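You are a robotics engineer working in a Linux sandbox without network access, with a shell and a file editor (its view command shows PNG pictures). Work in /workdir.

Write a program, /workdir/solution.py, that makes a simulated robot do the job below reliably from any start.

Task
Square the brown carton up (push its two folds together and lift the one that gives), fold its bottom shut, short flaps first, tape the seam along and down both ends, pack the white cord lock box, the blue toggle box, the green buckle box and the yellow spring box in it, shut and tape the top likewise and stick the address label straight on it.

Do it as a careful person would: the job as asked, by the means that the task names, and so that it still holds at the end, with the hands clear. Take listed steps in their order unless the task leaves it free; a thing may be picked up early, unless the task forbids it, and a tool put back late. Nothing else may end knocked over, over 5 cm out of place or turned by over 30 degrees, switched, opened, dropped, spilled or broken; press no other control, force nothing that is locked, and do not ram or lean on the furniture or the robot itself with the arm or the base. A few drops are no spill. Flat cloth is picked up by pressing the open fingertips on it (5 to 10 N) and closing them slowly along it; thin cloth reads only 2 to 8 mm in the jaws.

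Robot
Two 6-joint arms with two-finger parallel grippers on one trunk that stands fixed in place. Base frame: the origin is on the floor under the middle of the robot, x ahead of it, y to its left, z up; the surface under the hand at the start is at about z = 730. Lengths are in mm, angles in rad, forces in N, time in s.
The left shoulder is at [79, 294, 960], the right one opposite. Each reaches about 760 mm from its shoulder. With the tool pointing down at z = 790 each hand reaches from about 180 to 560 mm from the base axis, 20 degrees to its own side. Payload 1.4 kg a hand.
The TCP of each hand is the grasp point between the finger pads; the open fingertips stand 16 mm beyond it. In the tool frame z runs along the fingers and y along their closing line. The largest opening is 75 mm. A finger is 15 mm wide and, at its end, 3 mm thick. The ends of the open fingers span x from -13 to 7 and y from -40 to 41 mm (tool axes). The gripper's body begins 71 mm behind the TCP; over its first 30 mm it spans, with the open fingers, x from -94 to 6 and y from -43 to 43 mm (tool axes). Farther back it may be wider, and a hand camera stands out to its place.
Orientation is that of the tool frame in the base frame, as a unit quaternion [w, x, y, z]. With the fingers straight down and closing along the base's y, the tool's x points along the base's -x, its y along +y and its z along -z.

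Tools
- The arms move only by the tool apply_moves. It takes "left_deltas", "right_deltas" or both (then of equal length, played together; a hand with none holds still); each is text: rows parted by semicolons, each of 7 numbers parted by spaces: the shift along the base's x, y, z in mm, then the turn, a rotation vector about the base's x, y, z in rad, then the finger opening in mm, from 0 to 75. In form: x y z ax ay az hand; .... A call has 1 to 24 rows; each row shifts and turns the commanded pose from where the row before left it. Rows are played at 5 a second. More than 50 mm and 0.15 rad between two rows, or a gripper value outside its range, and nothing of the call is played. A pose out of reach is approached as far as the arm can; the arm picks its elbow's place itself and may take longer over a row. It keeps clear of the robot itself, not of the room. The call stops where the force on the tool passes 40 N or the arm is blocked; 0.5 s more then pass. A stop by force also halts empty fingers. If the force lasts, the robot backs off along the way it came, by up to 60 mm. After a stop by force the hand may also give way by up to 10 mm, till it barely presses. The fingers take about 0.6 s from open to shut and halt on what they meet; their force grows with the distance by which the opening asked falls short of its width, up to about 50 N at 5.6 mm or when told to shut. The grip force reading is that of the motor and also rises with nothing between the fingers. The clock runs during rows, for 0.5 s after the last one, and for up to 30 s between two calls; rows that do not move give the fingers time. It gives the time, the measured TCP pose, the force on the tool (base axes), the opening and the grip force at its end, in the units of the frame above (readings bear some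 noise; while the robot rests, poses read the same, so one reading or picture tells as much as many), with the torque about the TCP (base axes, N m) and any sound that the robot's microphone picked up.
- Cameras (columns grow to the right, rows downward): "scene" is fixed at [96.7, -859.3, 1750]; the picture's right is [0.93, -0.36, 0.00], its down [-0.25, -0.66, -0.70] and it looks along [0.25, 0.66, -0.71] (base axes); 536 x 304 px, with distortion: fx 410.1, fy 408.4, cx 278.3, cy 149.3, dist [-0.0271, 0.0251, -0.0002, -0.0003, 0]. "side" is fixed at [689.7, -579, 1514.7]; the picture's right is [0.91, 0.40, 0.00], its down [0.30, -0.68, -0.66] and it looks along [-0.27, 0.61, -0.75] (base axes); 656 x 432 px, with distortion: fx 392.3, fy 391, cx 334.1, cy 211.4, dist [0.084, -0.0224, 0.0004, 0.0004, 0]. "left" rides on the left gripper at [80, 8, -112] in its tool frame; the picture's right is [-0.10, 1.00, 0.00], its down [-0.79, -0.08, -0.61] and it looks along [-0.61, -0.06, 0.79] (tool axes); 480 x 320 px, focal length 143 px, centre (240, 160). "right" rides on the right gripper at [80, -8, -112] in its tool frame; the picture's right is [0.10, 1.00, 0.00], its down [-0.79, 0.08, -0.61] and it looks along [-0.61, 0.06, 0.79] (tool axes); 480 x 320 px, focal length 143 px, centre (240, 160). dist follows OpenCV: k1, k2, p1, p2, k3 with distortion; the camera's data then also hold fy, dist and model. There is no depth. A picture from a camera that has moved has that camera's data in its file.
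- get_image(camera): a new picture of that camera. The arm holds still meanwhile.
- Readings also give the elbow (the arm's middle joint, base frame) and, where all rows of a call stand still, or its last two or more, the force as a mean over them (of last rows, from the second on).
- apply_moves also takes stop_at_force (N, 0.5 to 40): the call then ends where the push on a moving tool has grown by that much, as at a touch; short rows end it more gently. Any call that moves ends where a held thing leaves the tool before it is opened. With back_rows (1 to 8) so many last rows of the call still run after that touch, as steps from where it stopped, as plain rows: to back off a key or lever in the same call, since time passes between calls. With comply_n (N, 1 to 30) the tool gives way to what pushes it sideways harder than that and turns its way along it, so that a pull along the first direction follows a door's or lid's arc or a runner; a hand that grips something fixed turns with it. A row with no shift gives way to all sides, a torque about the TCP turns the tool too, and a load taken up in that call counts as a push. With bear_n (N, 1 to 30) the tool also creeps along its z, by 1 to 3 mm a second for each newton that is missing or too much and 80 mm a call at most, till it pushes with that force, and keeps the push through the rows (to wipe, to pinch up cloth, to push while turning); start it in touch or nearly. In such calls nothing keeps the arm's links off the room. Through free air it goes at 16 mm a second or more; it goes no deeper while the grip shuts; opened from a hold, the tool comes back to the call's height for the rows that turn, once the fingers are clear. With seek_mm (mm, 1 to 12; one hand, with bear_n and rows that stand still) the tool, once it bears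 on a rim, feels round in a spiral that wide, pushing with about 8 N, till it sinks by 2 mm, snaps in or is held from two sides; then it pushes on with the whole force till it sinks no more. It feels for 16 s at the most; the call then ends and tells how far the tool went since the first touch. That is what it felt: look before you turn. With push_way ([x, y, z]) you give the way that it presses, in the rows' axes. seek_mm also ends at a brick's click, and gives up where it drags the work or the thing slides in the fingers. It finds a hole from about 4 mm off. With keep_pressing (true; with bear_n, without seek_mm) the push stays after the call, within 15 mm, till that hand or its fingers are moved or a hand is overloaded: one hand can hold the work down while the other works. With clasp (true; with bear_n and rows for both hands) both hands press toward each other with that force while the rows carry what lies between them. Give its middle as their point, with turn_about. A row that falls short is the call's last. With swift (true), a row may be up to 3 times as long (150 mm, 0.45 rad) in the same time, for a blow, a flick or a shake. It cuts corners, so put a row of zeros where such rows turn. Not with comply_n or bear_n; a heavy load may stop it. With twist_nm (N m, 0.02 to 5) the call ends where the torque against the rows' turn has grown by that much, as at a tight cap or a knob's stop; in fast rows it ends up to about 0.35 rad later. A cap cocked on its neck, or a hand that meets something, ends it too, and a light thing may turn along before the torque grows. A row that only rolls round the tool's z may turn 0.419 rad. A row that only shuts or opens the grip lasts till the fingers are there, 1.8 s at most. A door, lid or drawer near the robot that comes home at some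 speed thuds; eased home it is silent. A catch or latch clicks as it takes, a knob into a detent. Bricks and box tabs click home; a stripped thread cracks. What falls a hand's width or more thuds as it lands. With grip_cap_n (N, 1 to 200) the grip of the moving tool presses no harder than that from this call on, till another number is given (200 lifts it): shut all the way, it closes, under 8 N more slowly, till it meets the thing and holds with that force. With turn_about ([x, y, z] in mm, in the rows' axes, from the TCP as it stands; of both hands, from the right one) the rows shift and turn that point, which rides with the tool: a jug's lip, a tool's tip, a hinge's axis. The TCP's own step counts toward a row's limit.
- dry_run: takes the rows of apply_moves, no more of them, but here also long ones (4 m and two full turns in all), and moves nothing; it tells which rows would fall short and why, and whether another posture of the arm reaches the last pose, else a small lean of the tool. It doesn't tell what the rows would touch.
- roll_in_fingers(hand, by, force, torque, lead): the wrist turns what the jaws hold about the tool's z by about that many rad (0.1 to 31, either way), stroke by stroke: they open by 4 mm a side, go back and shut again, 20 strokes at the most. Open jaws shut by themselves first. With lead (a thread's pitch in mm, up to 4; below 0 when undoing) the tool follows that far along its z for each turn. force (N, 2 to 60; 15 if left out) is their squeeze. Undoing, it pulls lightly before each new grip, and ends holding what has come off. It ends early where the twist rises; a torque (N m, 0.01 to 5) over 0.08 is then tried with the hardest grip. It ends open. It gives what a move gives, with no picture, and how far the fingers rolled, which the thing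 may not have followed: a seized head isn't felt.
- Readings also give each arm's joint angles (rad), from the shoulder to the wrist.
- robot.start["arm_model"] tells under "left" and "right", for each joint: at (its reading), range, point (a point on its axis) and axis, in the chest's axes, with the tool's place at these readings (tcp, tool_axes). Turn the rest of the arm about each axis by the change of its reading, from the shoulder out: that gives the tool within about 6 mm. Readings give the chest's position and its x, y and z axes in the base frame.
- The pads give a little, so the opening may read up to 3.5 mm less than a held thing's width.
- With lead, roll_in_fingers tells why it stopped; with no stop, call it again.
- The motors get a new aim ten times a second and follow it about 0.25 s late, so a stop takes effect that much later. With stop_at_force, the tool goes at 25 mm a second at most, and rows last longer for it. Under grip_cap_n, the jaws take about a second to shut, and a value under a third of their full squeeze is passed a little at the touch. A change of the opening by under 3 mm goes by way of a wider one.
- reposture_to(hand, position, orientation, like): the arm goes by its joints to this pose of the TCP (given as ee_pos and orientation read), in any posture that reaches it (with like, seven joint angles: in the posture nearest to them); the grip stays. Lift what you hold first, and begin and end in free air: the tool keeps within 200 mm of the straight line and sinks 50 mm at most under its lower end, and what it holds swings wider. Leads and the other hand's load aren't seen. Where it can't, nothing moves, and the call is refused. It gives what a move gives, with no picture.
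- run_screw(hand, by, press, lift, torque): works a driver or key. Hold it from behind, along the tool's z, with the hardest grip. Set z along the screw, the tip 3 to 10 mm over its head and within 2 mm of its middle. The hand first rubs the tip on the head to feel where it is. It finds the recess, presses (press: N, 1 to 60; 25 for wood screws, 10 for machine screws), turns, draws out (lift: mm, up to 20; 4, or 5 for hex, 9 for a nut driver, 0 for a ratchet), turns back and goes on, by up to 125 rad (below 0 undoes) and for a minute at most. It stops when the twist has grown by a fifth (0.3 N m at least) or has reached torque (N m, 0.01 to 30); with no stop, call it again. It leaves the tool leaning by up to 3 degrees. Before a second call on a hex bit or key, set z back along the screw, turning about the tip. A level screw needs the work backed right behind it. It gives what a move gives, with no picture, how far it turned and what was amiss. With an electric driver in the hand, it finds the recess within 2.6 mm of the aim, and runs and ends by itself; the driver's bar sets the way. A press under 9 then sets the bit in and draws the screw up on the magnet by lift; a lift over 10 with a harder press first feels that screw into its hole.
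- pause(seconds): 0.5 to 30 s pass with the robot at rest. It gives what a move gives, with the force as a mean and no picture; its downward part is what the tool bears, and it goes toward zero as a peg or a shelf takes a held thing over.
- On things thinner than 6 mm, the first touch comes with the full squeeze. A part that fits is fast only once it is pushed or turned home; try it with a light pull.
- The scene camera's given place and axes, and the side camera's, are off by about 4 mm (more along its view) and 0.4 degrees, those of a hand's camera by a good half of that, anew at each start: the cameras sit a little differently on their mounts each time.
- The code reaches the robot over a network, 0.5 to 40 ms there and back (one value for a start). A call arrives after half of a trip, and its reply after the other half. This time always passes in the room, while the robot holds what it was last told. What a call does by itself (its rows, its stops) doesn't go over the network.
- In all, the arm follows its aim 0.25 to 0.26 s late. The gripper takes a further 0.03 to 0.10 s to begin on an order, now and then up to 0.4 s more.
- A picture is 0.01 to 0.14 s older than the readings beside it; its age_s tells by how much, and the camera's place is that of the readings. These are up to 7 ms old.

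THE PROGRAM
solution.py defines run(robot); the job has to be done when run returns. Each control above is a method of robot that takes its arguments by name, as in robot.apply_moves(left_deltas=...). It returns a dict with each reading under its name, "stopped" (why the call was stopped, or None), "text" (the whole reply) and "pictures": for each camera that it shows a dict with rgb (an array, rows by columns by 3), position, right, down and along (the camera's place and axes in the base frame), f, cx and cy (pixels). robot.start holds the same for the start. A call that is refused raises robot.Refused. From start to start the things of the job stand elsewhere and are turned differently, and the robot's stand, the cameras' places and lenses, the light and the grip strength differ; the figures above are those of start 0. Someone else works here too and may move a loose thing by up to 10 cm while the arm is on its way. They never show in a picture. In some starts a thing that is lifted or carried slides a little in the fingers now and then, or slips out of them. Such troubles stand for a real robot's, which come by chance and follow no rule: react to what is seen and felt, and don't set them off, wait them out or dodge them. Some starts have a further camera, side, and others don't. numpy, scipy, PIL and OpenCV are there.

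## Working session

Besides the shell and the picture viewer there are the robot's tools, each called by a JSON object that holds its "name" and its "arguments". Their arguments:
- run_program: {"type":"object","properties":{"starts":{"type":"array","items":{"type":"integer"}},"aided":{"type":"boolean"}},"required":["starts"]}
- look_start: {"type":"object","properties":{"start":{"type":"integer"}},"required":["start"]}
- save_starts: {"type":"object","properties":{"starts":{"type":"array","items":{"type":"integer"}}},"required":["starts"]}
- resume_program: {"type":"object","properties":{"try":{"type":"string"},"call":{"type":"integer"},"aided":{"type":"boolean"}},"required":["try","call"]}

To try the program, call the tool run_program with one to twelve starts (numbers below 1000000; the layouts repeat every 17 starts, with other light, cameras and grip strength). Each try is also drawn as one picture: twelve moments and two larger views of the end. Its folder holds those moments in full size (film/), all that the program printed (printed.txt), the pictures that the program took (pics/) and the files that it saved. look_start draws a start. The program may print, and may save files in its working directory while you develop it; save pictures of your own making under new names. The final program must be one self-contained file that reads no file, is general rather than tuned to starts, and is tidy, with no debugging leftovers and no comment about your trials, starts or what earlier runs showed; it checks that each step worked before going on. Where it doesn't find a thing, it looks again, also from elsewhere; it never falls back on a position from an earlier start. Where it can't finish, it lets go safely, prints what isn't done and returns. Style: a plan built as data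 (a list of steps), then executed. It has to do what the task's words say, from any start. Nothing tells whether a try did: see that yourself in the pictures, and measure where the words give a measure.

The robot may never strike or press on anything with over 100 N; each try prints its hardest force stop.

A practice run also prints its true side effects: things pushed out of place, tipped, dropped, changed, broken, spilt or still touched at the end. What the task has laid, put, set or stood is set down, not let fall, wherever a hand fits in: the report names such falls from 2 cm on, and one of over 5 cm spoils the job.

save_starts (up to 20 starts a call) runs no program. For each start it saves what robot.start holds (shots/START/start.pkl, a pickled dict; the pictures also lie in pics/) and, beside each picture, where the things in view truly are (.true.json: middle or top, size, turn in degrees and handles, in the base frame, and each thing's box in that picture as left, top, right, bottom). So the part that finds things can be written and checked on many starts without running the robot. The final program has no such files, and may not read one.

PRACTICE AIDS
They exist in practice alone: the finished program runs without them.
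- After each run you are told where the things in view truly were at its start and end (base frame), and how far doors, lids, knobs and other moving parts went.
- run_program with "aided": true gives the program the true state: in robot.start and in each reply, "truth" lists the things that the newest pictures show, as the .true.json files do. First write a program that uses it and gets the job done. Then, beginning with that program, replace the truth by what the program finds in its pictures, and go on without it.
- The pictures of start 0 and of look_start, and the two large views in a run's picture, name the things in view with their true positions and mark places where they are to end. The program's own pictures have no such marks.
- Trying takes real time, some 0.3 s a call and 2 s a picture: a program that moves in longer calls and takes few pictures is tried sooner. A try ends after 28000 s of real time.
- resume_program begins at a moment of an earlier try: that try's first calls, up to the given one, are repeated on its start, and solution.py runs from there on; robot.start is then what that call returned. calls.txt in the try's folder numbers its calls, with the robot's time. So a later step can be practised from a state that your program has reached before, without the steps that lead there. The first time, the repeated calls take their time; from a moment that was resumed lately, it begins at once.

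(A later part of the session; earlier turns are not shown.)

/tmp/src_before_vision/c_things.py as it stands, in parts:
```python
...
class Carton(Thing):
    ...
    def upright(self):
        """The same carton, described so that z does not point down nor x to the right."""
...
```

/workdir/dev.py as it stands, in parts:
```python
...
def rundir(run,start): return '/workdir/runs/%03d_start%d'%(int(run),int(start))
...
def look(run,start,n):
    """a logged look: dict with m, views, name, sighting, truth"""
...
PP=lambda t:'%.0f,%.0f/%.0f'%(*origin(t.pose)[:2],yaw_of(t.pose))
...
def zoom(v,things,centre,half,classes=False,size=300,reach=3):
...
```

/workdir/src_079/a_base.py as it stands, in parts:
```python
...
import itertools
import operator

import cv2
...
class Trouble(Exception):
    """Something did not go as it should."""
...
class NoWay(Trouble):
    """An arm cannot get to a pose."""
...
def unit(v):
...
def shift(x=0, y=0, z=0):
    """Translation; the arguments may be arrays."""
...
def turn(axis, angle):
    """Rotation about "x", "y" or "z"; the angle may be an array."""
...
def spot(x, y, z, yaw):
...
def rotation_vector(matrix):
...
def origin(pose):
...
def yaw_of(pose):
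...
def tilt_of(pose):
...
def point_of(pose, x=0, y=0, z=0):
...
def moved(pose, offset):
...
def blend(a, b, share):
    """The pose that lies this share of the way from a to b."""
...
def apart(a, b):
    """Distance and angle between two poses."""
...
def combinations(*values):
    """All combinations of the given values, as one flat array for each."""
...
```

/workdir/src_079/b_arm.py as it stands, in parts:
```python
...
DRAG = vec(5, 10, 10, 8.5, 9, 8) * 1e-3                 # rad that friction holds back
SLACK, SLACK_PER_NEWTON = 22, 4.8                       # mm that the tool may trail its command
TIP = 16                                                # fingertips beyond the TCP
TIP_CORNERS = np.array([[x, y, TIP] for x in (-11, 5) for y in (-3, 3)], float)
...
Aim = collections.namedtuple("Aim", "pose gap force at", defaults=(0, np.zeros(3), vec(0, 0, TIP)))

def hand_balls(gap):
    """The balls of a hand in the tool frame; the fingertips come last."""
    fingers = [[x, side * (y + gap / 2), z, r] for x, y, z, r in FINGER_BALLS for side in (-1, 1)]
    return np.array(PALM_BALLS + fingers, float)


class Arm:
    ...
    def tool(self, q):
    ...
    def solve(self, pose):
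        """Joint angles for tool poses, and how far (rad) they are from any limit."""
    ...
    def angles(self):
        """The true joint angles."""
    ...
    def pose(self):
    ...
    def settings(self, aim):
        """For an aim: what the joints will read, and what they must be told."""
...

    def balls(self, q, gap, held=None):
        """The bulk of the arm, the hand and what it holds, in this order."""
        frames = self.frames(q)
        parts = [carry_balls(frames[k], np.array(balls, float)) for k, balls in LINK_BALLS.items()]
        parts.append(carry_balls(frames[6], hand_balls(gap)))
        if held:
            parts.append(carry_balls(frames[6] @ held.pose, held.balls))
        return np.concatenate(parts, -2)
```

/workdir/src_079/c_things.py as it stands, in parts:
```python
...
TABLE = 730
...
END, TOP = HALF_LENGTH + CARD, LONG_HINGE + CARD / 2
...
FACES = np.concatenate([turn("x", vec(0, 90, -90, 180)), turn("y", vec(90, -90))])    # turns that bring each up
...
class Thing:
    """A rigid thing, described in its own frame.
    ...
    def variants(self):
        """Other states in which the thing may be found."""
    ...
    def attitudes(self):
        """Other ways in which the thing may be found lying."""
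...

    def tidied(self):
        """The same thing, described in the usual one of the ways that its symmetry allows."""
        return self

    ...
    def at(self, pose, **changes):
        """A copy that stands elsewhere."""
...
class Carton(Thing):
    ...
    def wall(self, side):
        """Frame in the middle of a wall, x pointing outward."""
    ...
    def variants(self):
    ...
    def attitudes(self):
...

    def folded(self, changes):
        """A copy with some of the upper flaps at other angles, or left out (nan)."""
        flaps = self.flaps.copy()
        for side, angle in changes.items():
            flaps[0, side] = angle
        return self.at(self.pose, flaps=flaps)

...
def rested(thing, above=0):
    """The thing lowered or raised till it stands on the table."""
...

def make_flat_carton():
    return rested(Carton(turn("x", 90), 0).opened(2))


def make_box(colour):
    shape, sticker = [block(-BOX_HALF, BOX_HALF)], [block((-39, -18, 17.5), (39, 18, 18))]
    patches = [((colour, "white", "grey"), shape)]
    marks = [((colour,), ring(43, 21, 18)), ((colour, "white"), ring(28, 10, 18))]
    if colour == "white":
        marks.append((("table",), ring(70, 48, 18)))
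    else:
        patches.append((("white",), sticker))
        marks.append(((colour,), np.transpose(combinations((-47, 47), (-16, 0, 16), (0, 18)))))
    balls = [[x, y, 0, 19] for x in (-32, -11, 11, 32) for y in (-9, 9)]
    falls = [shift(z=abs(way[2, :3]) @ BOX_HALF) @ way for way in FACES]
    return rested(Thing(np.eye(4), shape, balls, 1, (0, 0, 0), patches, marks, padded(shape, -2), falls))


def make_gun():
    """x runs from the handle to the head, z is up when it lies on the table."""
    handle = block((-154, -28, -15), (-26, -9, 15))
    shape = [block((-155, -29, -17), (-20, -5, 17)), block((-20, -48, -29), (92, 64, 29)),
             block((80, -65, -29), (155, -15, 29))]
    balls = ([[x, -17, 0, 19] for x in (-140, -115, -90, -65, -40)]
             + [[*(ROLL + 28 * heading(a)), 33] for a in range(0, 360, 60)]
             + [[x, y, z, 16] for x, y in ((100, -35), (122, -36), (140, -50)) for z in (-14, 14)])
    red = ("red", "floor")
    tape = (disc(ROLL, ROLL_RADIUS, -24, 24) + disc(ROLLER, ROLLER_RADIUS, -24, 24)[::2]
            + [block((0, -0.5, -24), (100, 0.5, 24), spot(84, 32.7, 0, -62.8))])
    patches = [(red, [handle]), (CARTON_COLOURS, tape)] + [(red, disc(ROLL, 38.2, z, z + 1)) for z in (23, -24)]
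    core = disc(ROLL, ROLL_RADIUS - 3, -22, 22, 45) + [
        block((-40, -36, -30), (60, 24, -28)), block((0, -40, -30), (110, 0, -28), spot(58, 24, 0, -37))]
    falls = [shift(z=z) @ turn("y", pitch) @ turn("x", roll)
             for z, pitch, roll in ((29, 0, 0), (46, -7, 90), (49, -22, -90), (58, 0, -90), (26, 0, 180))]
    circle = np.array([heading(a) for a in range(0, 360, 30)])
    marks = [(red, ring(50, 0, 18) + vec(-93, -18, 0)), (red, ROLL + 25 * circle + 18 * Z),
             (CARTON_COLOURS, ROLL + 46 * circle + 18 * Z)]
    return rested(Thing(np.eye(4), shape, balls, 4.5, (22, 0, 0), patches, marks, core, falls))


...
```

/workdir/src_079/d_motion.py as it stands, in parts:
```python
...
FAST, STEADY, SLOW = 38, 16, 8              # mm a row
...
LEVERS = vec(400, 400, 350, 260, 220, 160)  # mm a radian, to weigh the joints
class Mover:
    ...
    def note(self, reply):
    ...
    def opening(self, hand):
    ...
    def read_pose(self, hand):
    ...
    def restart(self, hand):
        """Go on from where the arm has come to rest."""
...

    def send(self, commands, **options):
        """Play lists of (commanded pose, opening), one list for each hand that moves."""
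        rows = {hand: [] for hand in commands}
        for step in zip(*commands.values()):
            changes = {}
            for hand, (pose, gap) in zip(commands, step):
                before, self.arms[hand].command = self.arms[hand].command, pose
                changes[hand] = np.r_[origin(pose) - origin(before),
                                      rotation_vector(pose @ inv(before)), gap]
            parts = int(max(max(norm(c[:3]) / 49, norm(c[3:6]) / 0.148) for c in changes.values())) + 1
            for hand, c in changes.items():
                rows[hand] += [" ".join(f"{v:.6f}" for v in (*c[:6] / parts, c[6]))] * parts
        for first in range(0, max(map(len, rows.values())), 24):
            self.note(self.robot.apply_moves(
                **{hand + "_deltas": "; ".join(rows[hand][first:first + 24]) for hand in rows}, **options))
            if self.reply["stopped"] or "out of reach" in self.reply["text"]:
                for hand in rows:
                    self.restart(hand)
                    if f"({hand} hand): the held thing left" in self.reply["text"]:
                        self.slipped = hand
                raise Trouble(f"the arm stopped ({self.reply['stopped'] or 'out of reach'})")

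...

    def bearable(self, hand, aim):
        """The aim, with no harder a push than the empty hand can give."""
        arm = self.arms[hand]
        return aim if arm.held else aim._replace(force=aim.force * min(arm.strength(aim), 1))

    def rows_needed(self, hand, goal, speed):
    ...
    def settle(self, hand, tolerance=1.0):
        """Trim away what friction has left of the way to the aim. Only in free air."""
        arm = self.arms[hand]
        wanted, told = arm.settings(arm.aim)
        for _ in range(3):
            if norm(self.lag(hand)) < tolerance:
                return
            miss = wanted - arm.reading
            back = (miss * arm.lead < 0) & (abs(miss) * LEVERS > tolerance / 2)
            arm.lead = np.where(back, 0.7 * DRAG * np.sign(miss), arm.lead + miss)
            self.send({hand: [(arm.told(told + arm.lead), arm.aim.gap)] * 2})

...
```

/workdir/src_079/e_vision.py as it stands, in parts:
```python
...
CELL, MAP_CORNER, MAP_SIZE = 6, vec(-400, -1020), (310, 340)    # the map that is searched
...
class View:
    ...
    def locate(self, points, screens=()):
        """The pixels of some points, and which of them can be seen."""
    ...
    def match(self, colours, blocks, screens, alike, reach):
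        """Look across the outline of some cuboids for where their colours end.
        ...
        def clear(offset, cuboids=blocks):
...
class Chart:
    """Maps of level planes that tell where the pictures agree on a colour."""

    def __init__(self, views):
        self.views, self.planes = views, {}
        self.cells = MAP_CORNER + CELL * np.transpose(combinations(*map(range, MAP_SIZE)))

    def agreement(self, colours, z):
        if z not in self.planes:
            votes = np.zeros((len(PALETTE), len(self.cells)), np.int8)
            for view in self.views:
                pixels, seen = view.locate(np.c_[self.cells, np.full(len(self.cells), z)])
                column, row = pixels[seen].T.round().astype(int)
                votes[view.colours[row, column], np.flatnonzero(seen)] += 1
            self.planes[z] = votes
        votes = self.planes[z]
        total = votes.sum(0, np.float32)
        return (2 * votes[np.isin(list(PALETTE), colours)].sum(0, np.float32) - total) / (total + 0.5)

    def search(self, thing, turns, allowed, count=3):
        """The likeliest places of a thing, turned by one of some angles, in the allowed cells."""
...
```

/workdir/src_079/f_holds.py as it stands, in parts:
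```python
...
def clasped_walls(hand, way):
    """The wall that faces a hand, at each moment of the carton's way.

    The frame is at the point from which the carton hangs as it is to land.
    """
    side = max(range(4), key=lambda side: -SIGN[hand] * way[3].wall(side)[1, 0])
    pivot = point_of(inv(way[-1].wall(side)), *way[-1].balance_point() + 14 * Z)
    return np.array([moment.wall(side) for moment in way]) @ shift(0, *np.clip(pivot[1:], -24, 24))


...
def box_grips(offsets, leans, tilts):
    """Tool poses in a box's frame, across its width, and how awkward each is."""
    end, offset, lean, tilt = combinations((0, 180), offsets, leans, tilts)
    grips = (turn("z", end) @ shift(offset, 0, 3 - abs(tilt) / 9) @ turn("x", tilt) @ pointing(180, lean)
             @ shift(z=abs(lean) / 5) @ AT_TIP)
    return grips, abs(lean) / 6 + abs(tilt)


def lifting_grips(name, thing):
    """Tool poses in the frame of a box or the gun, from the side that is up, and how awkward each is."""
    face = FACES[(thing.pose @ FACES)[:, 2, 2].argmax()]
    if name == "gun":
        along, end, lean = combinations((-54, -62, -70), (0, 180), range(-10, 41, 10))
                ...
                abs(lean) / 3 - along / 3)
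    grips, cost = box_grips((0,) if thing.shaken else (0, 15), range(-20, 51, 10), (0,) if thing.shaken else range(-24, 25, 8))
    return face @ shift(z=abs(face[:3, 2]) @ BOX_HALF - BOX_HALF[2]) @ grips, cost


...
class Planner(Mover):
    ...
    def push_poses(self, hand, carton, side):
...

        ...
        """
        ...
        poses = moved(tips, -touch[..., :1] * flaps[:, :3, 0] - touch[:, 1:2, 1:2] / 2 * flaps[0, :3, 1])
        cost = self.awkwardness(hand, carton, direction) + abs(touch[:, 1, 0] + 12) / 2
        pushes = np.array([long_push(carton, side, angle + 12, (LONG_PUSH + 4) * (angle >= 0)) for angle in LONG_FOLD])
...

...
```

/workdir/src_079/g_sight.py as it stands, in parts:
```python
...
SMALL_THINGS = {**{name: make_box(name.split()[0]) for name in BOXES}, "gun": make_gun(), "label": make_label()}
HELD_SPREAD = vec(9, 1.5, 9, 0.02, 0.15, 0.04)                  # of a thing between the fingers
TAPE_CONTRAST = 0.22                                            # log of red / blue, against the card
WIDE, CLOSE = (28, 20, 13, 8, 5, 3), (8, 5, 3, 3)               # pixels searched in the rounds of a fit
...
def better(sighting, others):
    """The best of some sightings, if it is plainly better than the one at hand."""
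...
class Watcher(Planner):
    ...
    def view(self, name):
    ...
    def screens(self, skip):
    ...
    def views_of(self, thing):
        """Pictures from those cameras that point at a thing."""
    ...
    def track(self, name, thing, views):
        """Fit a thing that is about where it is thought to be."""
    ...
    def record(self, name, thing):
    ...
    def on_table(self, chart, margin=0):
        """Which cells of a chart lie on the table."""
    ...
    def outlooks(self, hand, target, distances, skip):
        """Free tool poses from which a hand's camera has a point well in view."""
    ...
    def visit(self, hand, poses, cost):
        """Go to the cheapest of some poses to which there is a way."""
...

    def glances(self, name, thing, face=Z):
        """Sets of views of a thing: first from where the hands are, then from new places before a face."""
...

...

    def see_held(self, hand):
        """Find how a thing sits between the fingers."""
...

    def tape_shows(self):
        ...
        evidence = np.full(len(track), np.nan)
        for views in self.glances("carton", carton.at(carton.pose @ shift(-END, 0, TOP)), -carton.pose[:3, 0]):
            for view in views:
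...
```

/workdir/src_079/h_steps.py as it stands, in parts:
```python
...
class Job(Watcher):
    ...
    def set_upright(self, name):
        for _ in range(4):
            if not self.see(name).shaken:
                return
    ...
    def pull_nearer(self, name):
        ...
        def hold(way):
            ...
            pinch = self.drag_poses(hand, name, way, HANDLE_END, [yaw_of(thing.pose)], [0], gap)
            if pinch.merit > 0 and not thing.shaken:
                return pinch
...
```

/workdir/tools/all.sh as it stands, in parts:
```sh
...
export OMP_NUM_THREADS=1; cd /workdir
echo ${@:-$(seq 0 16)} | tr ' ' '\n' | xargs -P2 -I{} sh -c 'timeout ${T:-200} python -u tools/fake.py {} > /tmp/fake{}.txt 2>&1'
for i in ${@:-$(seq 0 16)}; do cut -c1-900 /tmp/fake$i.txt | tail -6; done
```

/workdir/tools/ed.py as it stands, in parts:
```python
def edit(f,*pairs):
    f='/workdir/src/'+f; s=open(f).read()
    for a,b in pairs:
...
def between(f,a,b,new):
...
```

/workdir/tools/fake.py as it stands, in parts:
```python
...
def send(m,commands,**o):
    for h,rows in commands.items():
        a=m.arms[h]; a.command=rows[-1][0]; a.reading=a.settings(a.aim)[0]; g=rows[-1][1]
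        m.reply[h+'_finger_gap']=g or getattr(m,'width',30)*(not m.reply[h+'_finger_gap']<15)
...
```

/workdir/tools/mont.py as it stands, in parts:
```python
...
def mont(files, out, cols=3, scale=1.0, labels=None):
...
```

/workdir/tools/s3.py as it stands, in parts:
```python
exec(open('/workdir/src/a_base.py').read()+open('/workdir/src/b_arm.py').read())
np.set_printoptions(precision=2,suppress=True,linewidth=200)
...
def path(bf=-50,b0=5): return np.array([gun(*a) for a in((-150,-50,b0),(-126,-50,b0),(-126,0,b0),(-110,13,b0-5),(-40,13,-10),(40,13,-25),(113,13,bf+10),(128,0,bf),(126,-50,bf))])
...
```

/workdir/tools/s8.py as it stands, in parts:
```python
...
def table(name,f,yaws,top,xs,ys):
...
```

```bash
cd /workdir; sed -i "s#f='/workdir/src/'+f;#f='/workdir/src/'+f if '/' not in f else f;#" tools/ed.py
python - <<'E'
import sys; sys.path.insert(0,'tools')
from ed import *
edit('b_arm.py',
("SLACK, SLACK_PER_NEWTON = 22, 4.8                       # mm that the tool may trail its command\n",
 "SLACK, SLACK_PER_NEWTON = 22, 4.8                       # mm that a pushing tool may trail its command\nSAG = 43                                                # and one that carries something\n"),
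('''    def balls(self, q, gap, held=None):''','''    def order(self, aim):
        """What the robot is told for an aim."""
        reading, told = self.settings(aim)
        told = told + self.lead
        trail = norm(origin(self.tool(told) - self.tool(reading))) * (not aim.force.any())
        return Order(self.told(told), self.told(reading + (told - reading) * SAG / max(trail, SAG)), aim.gap)

    def balls(self, q, gap, held=None):'''),
('''

def hand_balls(gap):''','''
# A commanded pose, the one to rest on if the call ends there (friction holds the arm), and the opening.
Order = collections.namedtuple("Order", "pose rest gap")


def hand_balls(gap):'''))
between('d_motion.py','    def send(self','    def bearable(','''    def rows_to(self, orders):
        """The rows that take the hands to their orders, each with one text for each hand."""
        changes = []
        for hand, order in orders.items():
            before, self.arms[hand].command = self.arms[hand].command, order.pose
            changes.append(np.r_[origin(order.pose - before), rotation_vector(order.pose @ inv(before)), order.gap])
        parts = int(max(max(norm(c[:3]) / 49, norm(c[3:6]) / 0.148) for c in changes)) + 1
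        return [[" ".join(f"{v:.6f}" for v in (*c[:6] / parts, c[6])) for c in changes]] * parts

    def send(self, orders, **options):
        """Play lists of orders, one list for each hand that moves."""
        steps, rows = [dict(zip(orders, step)) for step in zip(*orders.values())], []
        for step in steps:
            rows += self.rows_to(step)
            if len(rows) > 20 or step is steps[-1]:
                if not all(np.allclose(order.pose, order.rest) for order in step.values()):
                    rows += self.rows_to({hand: order._replace(pose=order.rest) for hand, order in step.items()})
                self.play(dict(zip(orders, zip(*rows))), options)
                rows = []

    def play(self, rows, options):
        """One call. A hand that pushes on nothing may end a little short."""
        self.note(self.robot.apply_moves(**{hand + "_deltas": "; ".join(rows[hand]) for hand in rows}, **options))
        trouble = self.reply["stopped"] and Trouble(f"the arm stopped ({self.reply['stopped']})")
        for hand in rows:
            arm = self.arms[hand]
            if f"({hand} hand): the held thing left" in self.reply["text"]:
                self.slipped = hand
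            if f"{hand} hand out of reach" in self.reply["text"]:
                if arm.aim.force.any() or apart(arm.command, self.read_pose(hand))[0] > 25:
                    trouble = trouble or NoWay(f"the {hand} arm falls short")
                arm.command, arm.sure = self.read_pose(hand), False
        if trouble:
            for hand in rows:
                self.restart(hand)
            raise trouble

    def move(self, paths, speed=STEADY, dwell=0, **options):
        """Move the hands in step along straight lines through their lists of aims."""
        orders = {hand: [] for hand in paths}
        for k in range(max(map(len, paths.values()))):
            goals = {hand: self.bearable(hand, aims[min(k, len(aims) - 1)]) for hand, aims in paths.items()}
            rows = max(self.rows_needed(hand, goal, speed) for hand, goal in goals.items())
            for hand, goal in goals.items():
                arm = self.arms[hand]
                start, before = arm.aim, arm.settings(arm.aim)[0]
                for share in np.arange(1, rows + 1) / rows:
                    aim = Aim(blend(start.pose, goal.pose, share), goal.gap,
                              (1 - share) * start.force + share * goal.force, goal.at if goal.force.any() else start.at)
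                    reading = arm.settings(aim)[0]
                    arm.lead, before = np.clip(arm.lead + 2 * (reading - before), -DRAG, DRAG), reading
                    orders[hand].append(arm.order(aim))
                arm.aim = goal
        self.send({hand: rows + rows[-1:] * dwell for hand, rows in orders.items()}, **options)

''')
edit('d_motion.py',("        wanted, told = arm.settings(arm.aim)\n","        wanted = arm.settings(arm.aim)[0]\n"),
("self.send({hand: [(arm.told(told + arm.lead), arm.aim.gap)] * 2})","self.send({hand: [arm.order(arm.aim)] * 2})"))
edit('a_base.py',("import operator\n","import operator\n"))
edit('tools/fake.py',("g=rows[-1][1]","g=rows[-1].gap"))
E
sed -n 953,958p runs/079_start4/calls.txt; sed -n 1067,1070p runs/079_start16/calls.txt;  sed -n 38,41p runs/079_start13/calls.txt; grep -A3 "!! 43 " runs/079_start13/log.txt | cut -c1-100
```

```text
953 1694.4 s apply_moves
954 1697.7 s apply_moves
955 1698.4 s apply_moves
956 1699.9 s pause
957 1701.6 s apply_moves
958 1702.7 s apply_moves
1067 1809.7 s apply_moves
1068 1813.7 s apply_moves
1069 1818.1 s apply_moves
1070 1819.6 s pause
38 97.9 s get_image
39 110.9 s apply_moves
40 113.0 s apply_moves
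41 114.5 s pause
  !! 43 right hand out of reach, approached as far as the arm can: row 1 (row 1: the arm would meet 
  !! 43 stop left trail 53mm 2deg F[ 1. -0. -1.] push [0. 0. 0.]
  !! 43 stop right trail 45mm 1deg F[0. 1. 0.] push [0. 0. 0.]
#51 129s see carton 211/0 d0.8 lrs 333,-97/72 sk-88 [0. 0. 0. 0.] lies err [-3. -1. -0.] 0.1 sk-88 f
#51 129s confirm white 48/5 d1.9 lrs 283,204/-14 err [-2.  1.  0.] -1.5
#51 129s confirm yellow 59/13 d2.0 ls 242,340/42 err [-1.  3.  0.] -1.1
```

```bash
cd /workdir; python - <<'E'
import sys; sys.path.insert(0,'tools')
from ed import *
edit('d_motion.py',('''            if f"{hand} hand out of reach" in self.reply["text"]:''','''            if "out of reach" in self.reply["text"]:'''))
edit('e_vision.py',('''    """Maps of level planes that tell where the pictures agree on a colour."""

    def __init__(self, views):
        self.views, self.planes = views, {}
        self.cells = MAP_CORNER + CELL * np.transpose(combinations(*map(range, MAP_SIZE)))
''','''    """Maps of level planes, within a circle, that tell where the pictures agree on a colour."""

    def __init__(self, views, screens=(), middle=(0, 0), radius=np.inf):
        self.views, self.screens, self.planes = views, screens, {}
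        self.cells = MAP_CORNER + CELL * np.transpose(combinations(*map(range, MAP_SIZE)))
        self.distances = norm(self.cells - middle, axis=1)
        self.mapped = np.flatnonzero(self.distances < radius)
'''),
('''                pixels, seen = view.locate(np.c_[self.cells, np.full(len(self.cells), z)])
                column, row = pixels[seen].T.round().astype(int)
                votes[view.colours[row, column], np.flatnonzero(seen)] += 1''',
'''                pixels, seen = view.locate(np.insert(self.cells[self.mapped], 2, z, 1), self.screens)
                column, row = pixels[seen].T.round().astype(int)
                votes[view.colours[row, column], self.mapped[seen]] += 1'''))
between('g_sight.py','    def glances(','    def see_held(','''    def glances(self, name, face=Z, at=(0, 0, 0)):
        """Sets of views of a point of a thing: first from where the hands are, then from new places before a face."""
        views = self.views_of(self.things[name])
        yield views
        for hand in 2 * sorted(HANDS, key=lambda hand: apart(self.things[name].pose, ARM_BASE[hand])[0]):
            arm, target = self.arms[hand], point_of(self.things[name].pose, *at)
            if arm.held or arm.aim.force.any():
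                continue
            poses = self.outlooks(hand, target, (270, 340, 430), (name, "feeder"))
            ways = unit(origin(poses @ self.cameras[hand].mount) - target)
            poses, ways = poses[ways @ face > 0.35], ways[ways @ face > 0.35]
            if len(poses):
                likeness = (ways @ np.transpose([unit(origin(view.pose) - target) for view in views])).max(1)
                self.visit(hand, poses, 900 * np.maximum(likeness, 0.85) + norm(origin(poses) - target, axis=1)
                           + norm((arm.solve(poses)[0] - arm.angles()) * LEVERS, axis=1) / 4)
                views = views[:-1] + [self.view(hand), self.view("scene")]
                yield views[-5:]

    def sighting(self, name, thing, views, attitudes=(), radius=180):
        """The best fit for a thing: as it is thought to be, else in another state, else at another place."""
        best = self.track(name, thing, views)
        for _ in range(2):
            if best.missed > 10:
                best = better(best, [self.track(name, other, views) for other in best.thing.variants()])
        if best.missed > 0.3 * best.found or radius > 200 or thing.shaken and attitudes:
            chart = Chart(views, self.screens((name, "feeder")), origin(thing.pose)[:2], radius + 170)
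            near = (chart.distances < radius) & self.on_table(chart)
            found = (self.search(name, guess, chart, near) for guess in (thing, *attitudes))
            if thing.shaken and attitudes:
                return max(best, *found, key=lambda other: other.found - 2 * other.missed + 6 * other.thing.pose[2, 2])
            for other in found:
                best = better(best, [other])
                if clear(best, 0.75):
                    break
        return best

    def see(self, name):
        """Where and how a thing is now. One that is shaken, or not found as it was, is looked at from several sides."""
        thing, sure = self.things[name], 0
        if name in self.seen:
            return thing
        for count, views in enumerate(self.glances(name)):
            sighting = self.sighting(name, thing, views, thing.attitudes(), 180 + 300 * (count // 2) * (not sure))
            if thing.shaken:
                sighting = better(self.track(name, sighting.thing.settled(), views), [sighting])
            self.peek("see", name, sighting, views)
            if clear(sighting, 0.7 if count < 2 else 0.55):
                self.record(name, sighting.thing)
                thing, sure = self.things[name].at(self.things[name].pose, shaken=thing.shaken), sure + 1
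                if sure > thing.shaken:
                    break
            elif count and sighting.missed > sighting.found:
                thing = thing.at(thing.pose, shaken=True)
        if not sure:
            raise Trouble(f"the {name} is not to be seen")
        self.seen.add(name)
        return self.things[name]

    def confirm(self, name, views=None):
        """Look at a thing from where the hands are: it may have been moved while they came."""
        thing = self.things[name]
        views = views or self.views_of(thing)
        sighting = self.sighting(name, thing, views)
        self.peek("confirm", name, sighting, views)
        if sighting.missed > sighting.found + 5:
            raise Trouble(f"the {name} is no longer where it was")
        if clear(sighting):
            self.record(name, sighting.thing)
        return self.things[name]

''')
edit('g_sight.py',('''self.glances("carton", carton.at(carton.pose @ shift(-END, 0, TOP)), -carton.pose[:3, 0])''','''self.glances("carton", -carton.pose[:3, 0], (-END, 0, TOP))'''),
('TAPE_CONTRAST = 0.22 ','TAPE_CONTRAST = 0.11 '))
edit('c_things.py',('''    def tidied(self):
        """The same thing, described in the usual''','''    def settled(self):
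        """The thing as it would lie at rest on the table. It counts as shaken unless that is upright."""
        if not self.falls:
            return self
        fall = max(self.falls, key=lambda fall: fall[2, :3] @ self.pose[2, :3])
        place = spot(*origin(self.pose)[:2], TABLE, yaw_of(self.pose @ inv(fall)))
        return self.at(place @ fall, shaken=fall is not self.falls[0])

    def tidied(self):
        """The same thing, described in the usual'''),
('''    def folded(self, changes):''','''    def settled(self):
        face = FACES[(FACES[:, 2, :3] @ self.pose[2, :3]).argmax()]
        return rested(self.at(spot(*origin(self.pose), yaw_of(self.pose @ inv(face))) @ face, shaken=False))

    def folded(self, changes):'''),
("(58, 0, -90), (26, 0, 180))","(58, 0, -90), (27, -4, 180))"))
E
cat > tools/rs.py <<'E'
"""rs.py run:start:firstlook[:n]... : replay `see` on logged looks of one thing"""
import sys,re; sys.path[:0]=['/workdir','/workdir/tools']
from dev import *
for a in sys.argv[1:]:
    r,s,first,*n=a.split(':'); k=int(re.match(r'\d+',first)[0]); tag=first[len(str(k)):]
    ids=sorted(int(re.findall(r'/v(\d+)',f)[0]) for f in glob.glob(rundir(r,s)+'/v*'+tag+'.pk')); ids=[i for i in ids if i>=k][:int(n[0]) if n else 5]
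    O=[look(r,s,'%03d%s'%(i,tag)) for i in ids]; m=O[0]['m']; name=O[0]['name']
    if name in SMALL_THINGS: m.things[name]=SMALL_THINGS[name].at(m.things[name].pose,shaken=m.things[name].shaken)
    def glances(*a):
        V=[]
        for o in O:
            new=[v for v in o['views'] if v.camera.arm and not any(w.camera.arm and norm(origin(w.pose-v.pose))<3 for w in V)]
            V=[w for w in V if w.camera.arm]+new+[o['views'][-1]]; yield V[-5:]
    def peek(note,name,x,views):
        T=next((o['T'].get({'gun':'red tape gun'}.get(name,name)) for o in O if o['T'].get({'gun':'red tape gun'}.get(name,name))),None)
        print('  ',len(views),'%d/%d d%.1f'%x[1:],PP(x.thing),'z%.0f tilt %.0f'%(x.thing.pose[2,3],tilt_of(x.thing.pose)),'S'*bool(x.thing.shaken),T and (T['centre'],T['yaw'],T['tilt']),'%.1fs'%(time.time()-t0))
    m.glances=glances; m.peek=peek; print(a); t0=time.time()
    try: m.see(name)
    except Trouble as e: print(e)
E
OMP_NUM_THREADS=1 python tools/rs.py 79:10:644yels 79:13:439whis 79:7:316guns 79:8:182cars 79:0:065whis 79:11:479blus:3
```

```text
79:10:644yels
   3 17/2 d12.3 513,259/5 z746 tilt 175 S ([503.0, 264.0, 748.0], 7.0, 0) 1.1s
   4 38/4 d5.5 510,263/7 z750 tilt 179 S ([503.0, 264.0, 748.0], 7.0, 0) 2.6s
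   5 38/5 d5.5 510,263/7 z750 tilt 179 S ([503.0, 264.0, 748.0], 7.0, 0) 4.2s
   5 38/5 d5.5 510,263/7 z750 tilt 179 S ([503.0, 264.0, 748.0], 7.0, 0) 5.9s
   5 38/5 d5.5 510,263/7 z750 tilt 179 S ([503.0, 264.0, 748.0], 7.0, 0) 8.0s
the yellow spring box is not to be seen
79:13:439whis
   3 22/0 d2.0 332,225/-7 z748 tilt 0  ([332.0, 223.0, 748.0], 174.0, 0) 0.9s
   4 48/1 d1.3 329,225/-7 z748 tilt 0  ([332.0, 223.0, 748.0], 174.0, 0) 2.1s
79:7:316guns
   3 8/201 d3.8 398,-396/77 z759 tilt 0  ([495.0, -417.0, 757.0], 89.0, 176) 0.7s
   4 20/296 d2.7 404,-389/85 z759 tilt 0  ([495.0, -417.0, 757.0], 89.0, 176) 1.5s
   5 10/25 d3.8 395,-71/107 z759 tilt 0  ([495.0, -417.0, 757.0], 89.0, 176) 6.4s
   5 13/9 d2.6 392,-44/125 z759 tilt 0  ([495.0, -417.0, 757.0], 89.0, 176) 11.6s
   5 13/9 d2.6 392,-44/125 z759 tilt 0  ([495.0, -417.0, 757.0], 89.0, 176) 16.1s
79:8:182cars
   3 17/120 d1.4 366,83/82 z852 tilt 0  None 3.9s
   4 38/212 d1.2 365,87/86 z852 tilt 0  None 9.6s
   5 296/6 d0.9 354,84/90 z867 tilt 14 S None 16.5s
   5 204/137 d1.3 354,83/90 z866 tilt 14 S None 23.8sTraceback (most recent call last):
  File "/workdir/tools/rs.py", line 7, in <module>
    O=[look(r,s,'%03d%s'%(i,tag)) for i in ids]; m=O[0]['m']; name=O[0]['name']
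       ~~~~^^^^^^^^^^^^^^^^^^^^^^
  File "/workdir/dev.py", line 46, in look
    d=rundir(run,start); o=pickle.load(open(sorted(glob.glob('%s/v%03d*.pk'%(d,int(n))))[0] if str(n).isdigit() else '%s/v%s.pk'%(d,n),'rb')); o['views']=[fat(v,d) for v in o['views']]; o['T']={t['name'].replace('brown carton ',''):t for t in o['truth']}; return o
                                       ~~~~^^^^^^^^^^^^^^^^^^^^^^^^^^^^^^^^^^^^^^^^^^^^^^^^^^^^^^^^^^^^^^^^^^^^^^^^^^^^^^^^^^^^^^^^^^^^^^^^^
FileNotFoundError: [Errno 2] No such file or directory: '/workdir/runs/079_start0/v0655whis.pk'
```

```bash
cd /workdir; python - <<'E'
import sys; sys.path.insert(0,'tools')
from ed import *
edit('c_things.py',('''        """The thing as it would lie at rest on the table. It counts as shaken unless that is upright."""
        if not self.falls:
            return self
        fall = max(self.falls, key=lambda fall: fall[2, :3] @ self.pose[2, :3])
        place = spot(*origin(self.pose)[:2], TABLE, yaw_of(self.pose @ inv(fall)))
        return self.at(place @ fall, shaken=fall is not self.falls[0])
''','''        """The thing as it would lie at rest on the table."""
        fall = max(self.falls or [moved(self.pose, -TABLE * Z)], key=lambda fall: fall[2, :3] @ self.pose[2, :3])
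        pose = turn("z", yaw_of(self.pose @ inv(fall))) @ fall
        return self.at(moved(pose, np.r_[origin(self.pose - pose)[:2], TABLE]), shaken=False)

    def askew(self):
        return tilt_of(self.pose) > 4
'''),
('''def make_flat_carton():''','''class Box(Thing):
    def attitudes(self):
        """After a fall it is known by its outline alone: either broad face may be up."""
        return [box.at(box.pose, patches=self.patches[:1]) for box in super().attitudes()]


def make_flat_carton():'''),
('''for way in FACES]
    return rested(Thing(''','''for way in FACES[[0, 1, 4]]]
    return rested(Box('''))
edit('f_holds.py',('''    grips, cost = box_grips((0,) if thing.shaken else (0, 15), range(-20, 51, 10), (0,) if thing.shaken else range(-24, 25, 8))''',
'''    offsets, tilts = ((0,), (0,)) if thing.askew() else ((0, 15), range(-16, 17, 8))
    grips, cost = box_grips(offsets, range(-20, 51, 10), tilts)'''),
("shift(offset, 0, 3 - abs(tilt) / 9)","shift(offset, 0, 2 - abs(tilt) / 3)"),
("abs(touch[:, 1, 0] + 12) / 2","abs(touch[:, 1, 0] + 12) / 1.2"),
('''    The frame is at the point from which the carton hangs as it is to land.
    """''','''    The frame is at the point from which the carton hangs as it is to land. It lies a little to one side,
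    so that the squeeze keeps the carton from going back toward flat.
    """'''),
('''    return np.array([moment.wall(side) for moment in way]) @ shift(0, *np.clip(pivot[1:], -24, 24))''',
'''    aside = np.clip(0.4 * way[0].skew + (5 if way[0].ends[0] == "bottom" else -5), -15, 15) * cos(180 * side)
    return np.array([moment.wall(side) for moment in way]) @ shift(0, *np.clip(pivot[1:], -24, 24) + (aside, 0))'''))
edit('h_steps.py',("if not self.see(name).shaken:","if not self.see(name).askew():"),("pinch.merit > 0 and not thing.shaken","pinch.merit > 0 and not thing.askew()"))
edit('tools/rs.py',("tag=first[len(str(k)):]","tag=first.lstrip('0123456789')"))
E
cat > /tmp/t5.py <<'E'
import sys; sys.path[:0]=['/workdir','/workdir/tools']
from dev import *
from mont import mont
o=look(79,7,'327guns'); m=o['m']; V=o['views']; g=SMALL_THINGS['gun']; T=o['T']['red tape gun']
g=g.at(spot(490,-417,TABLE,89)@g.falls[4],shaken=True); x=m.track('gun',g,V); print(x[1:],origin(x.thing.pose),x.thing.pose[2,:3].round(2)*100)
for v in V: v.scr=m.screens(('gun',))
mont([zoom(v,[x.thing],origin(g.pose),190,c,330) for v in V[1:] for c in (0,1)],'v/m.png',4,1.0)
E
OMP_NUM_THREADS=1 python /tmp/t5.py
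```

```text
(142, 77, np.float64(1.462147127307843)) [ 490.  -418.3  758.9] [   5.    3. -100.]
```

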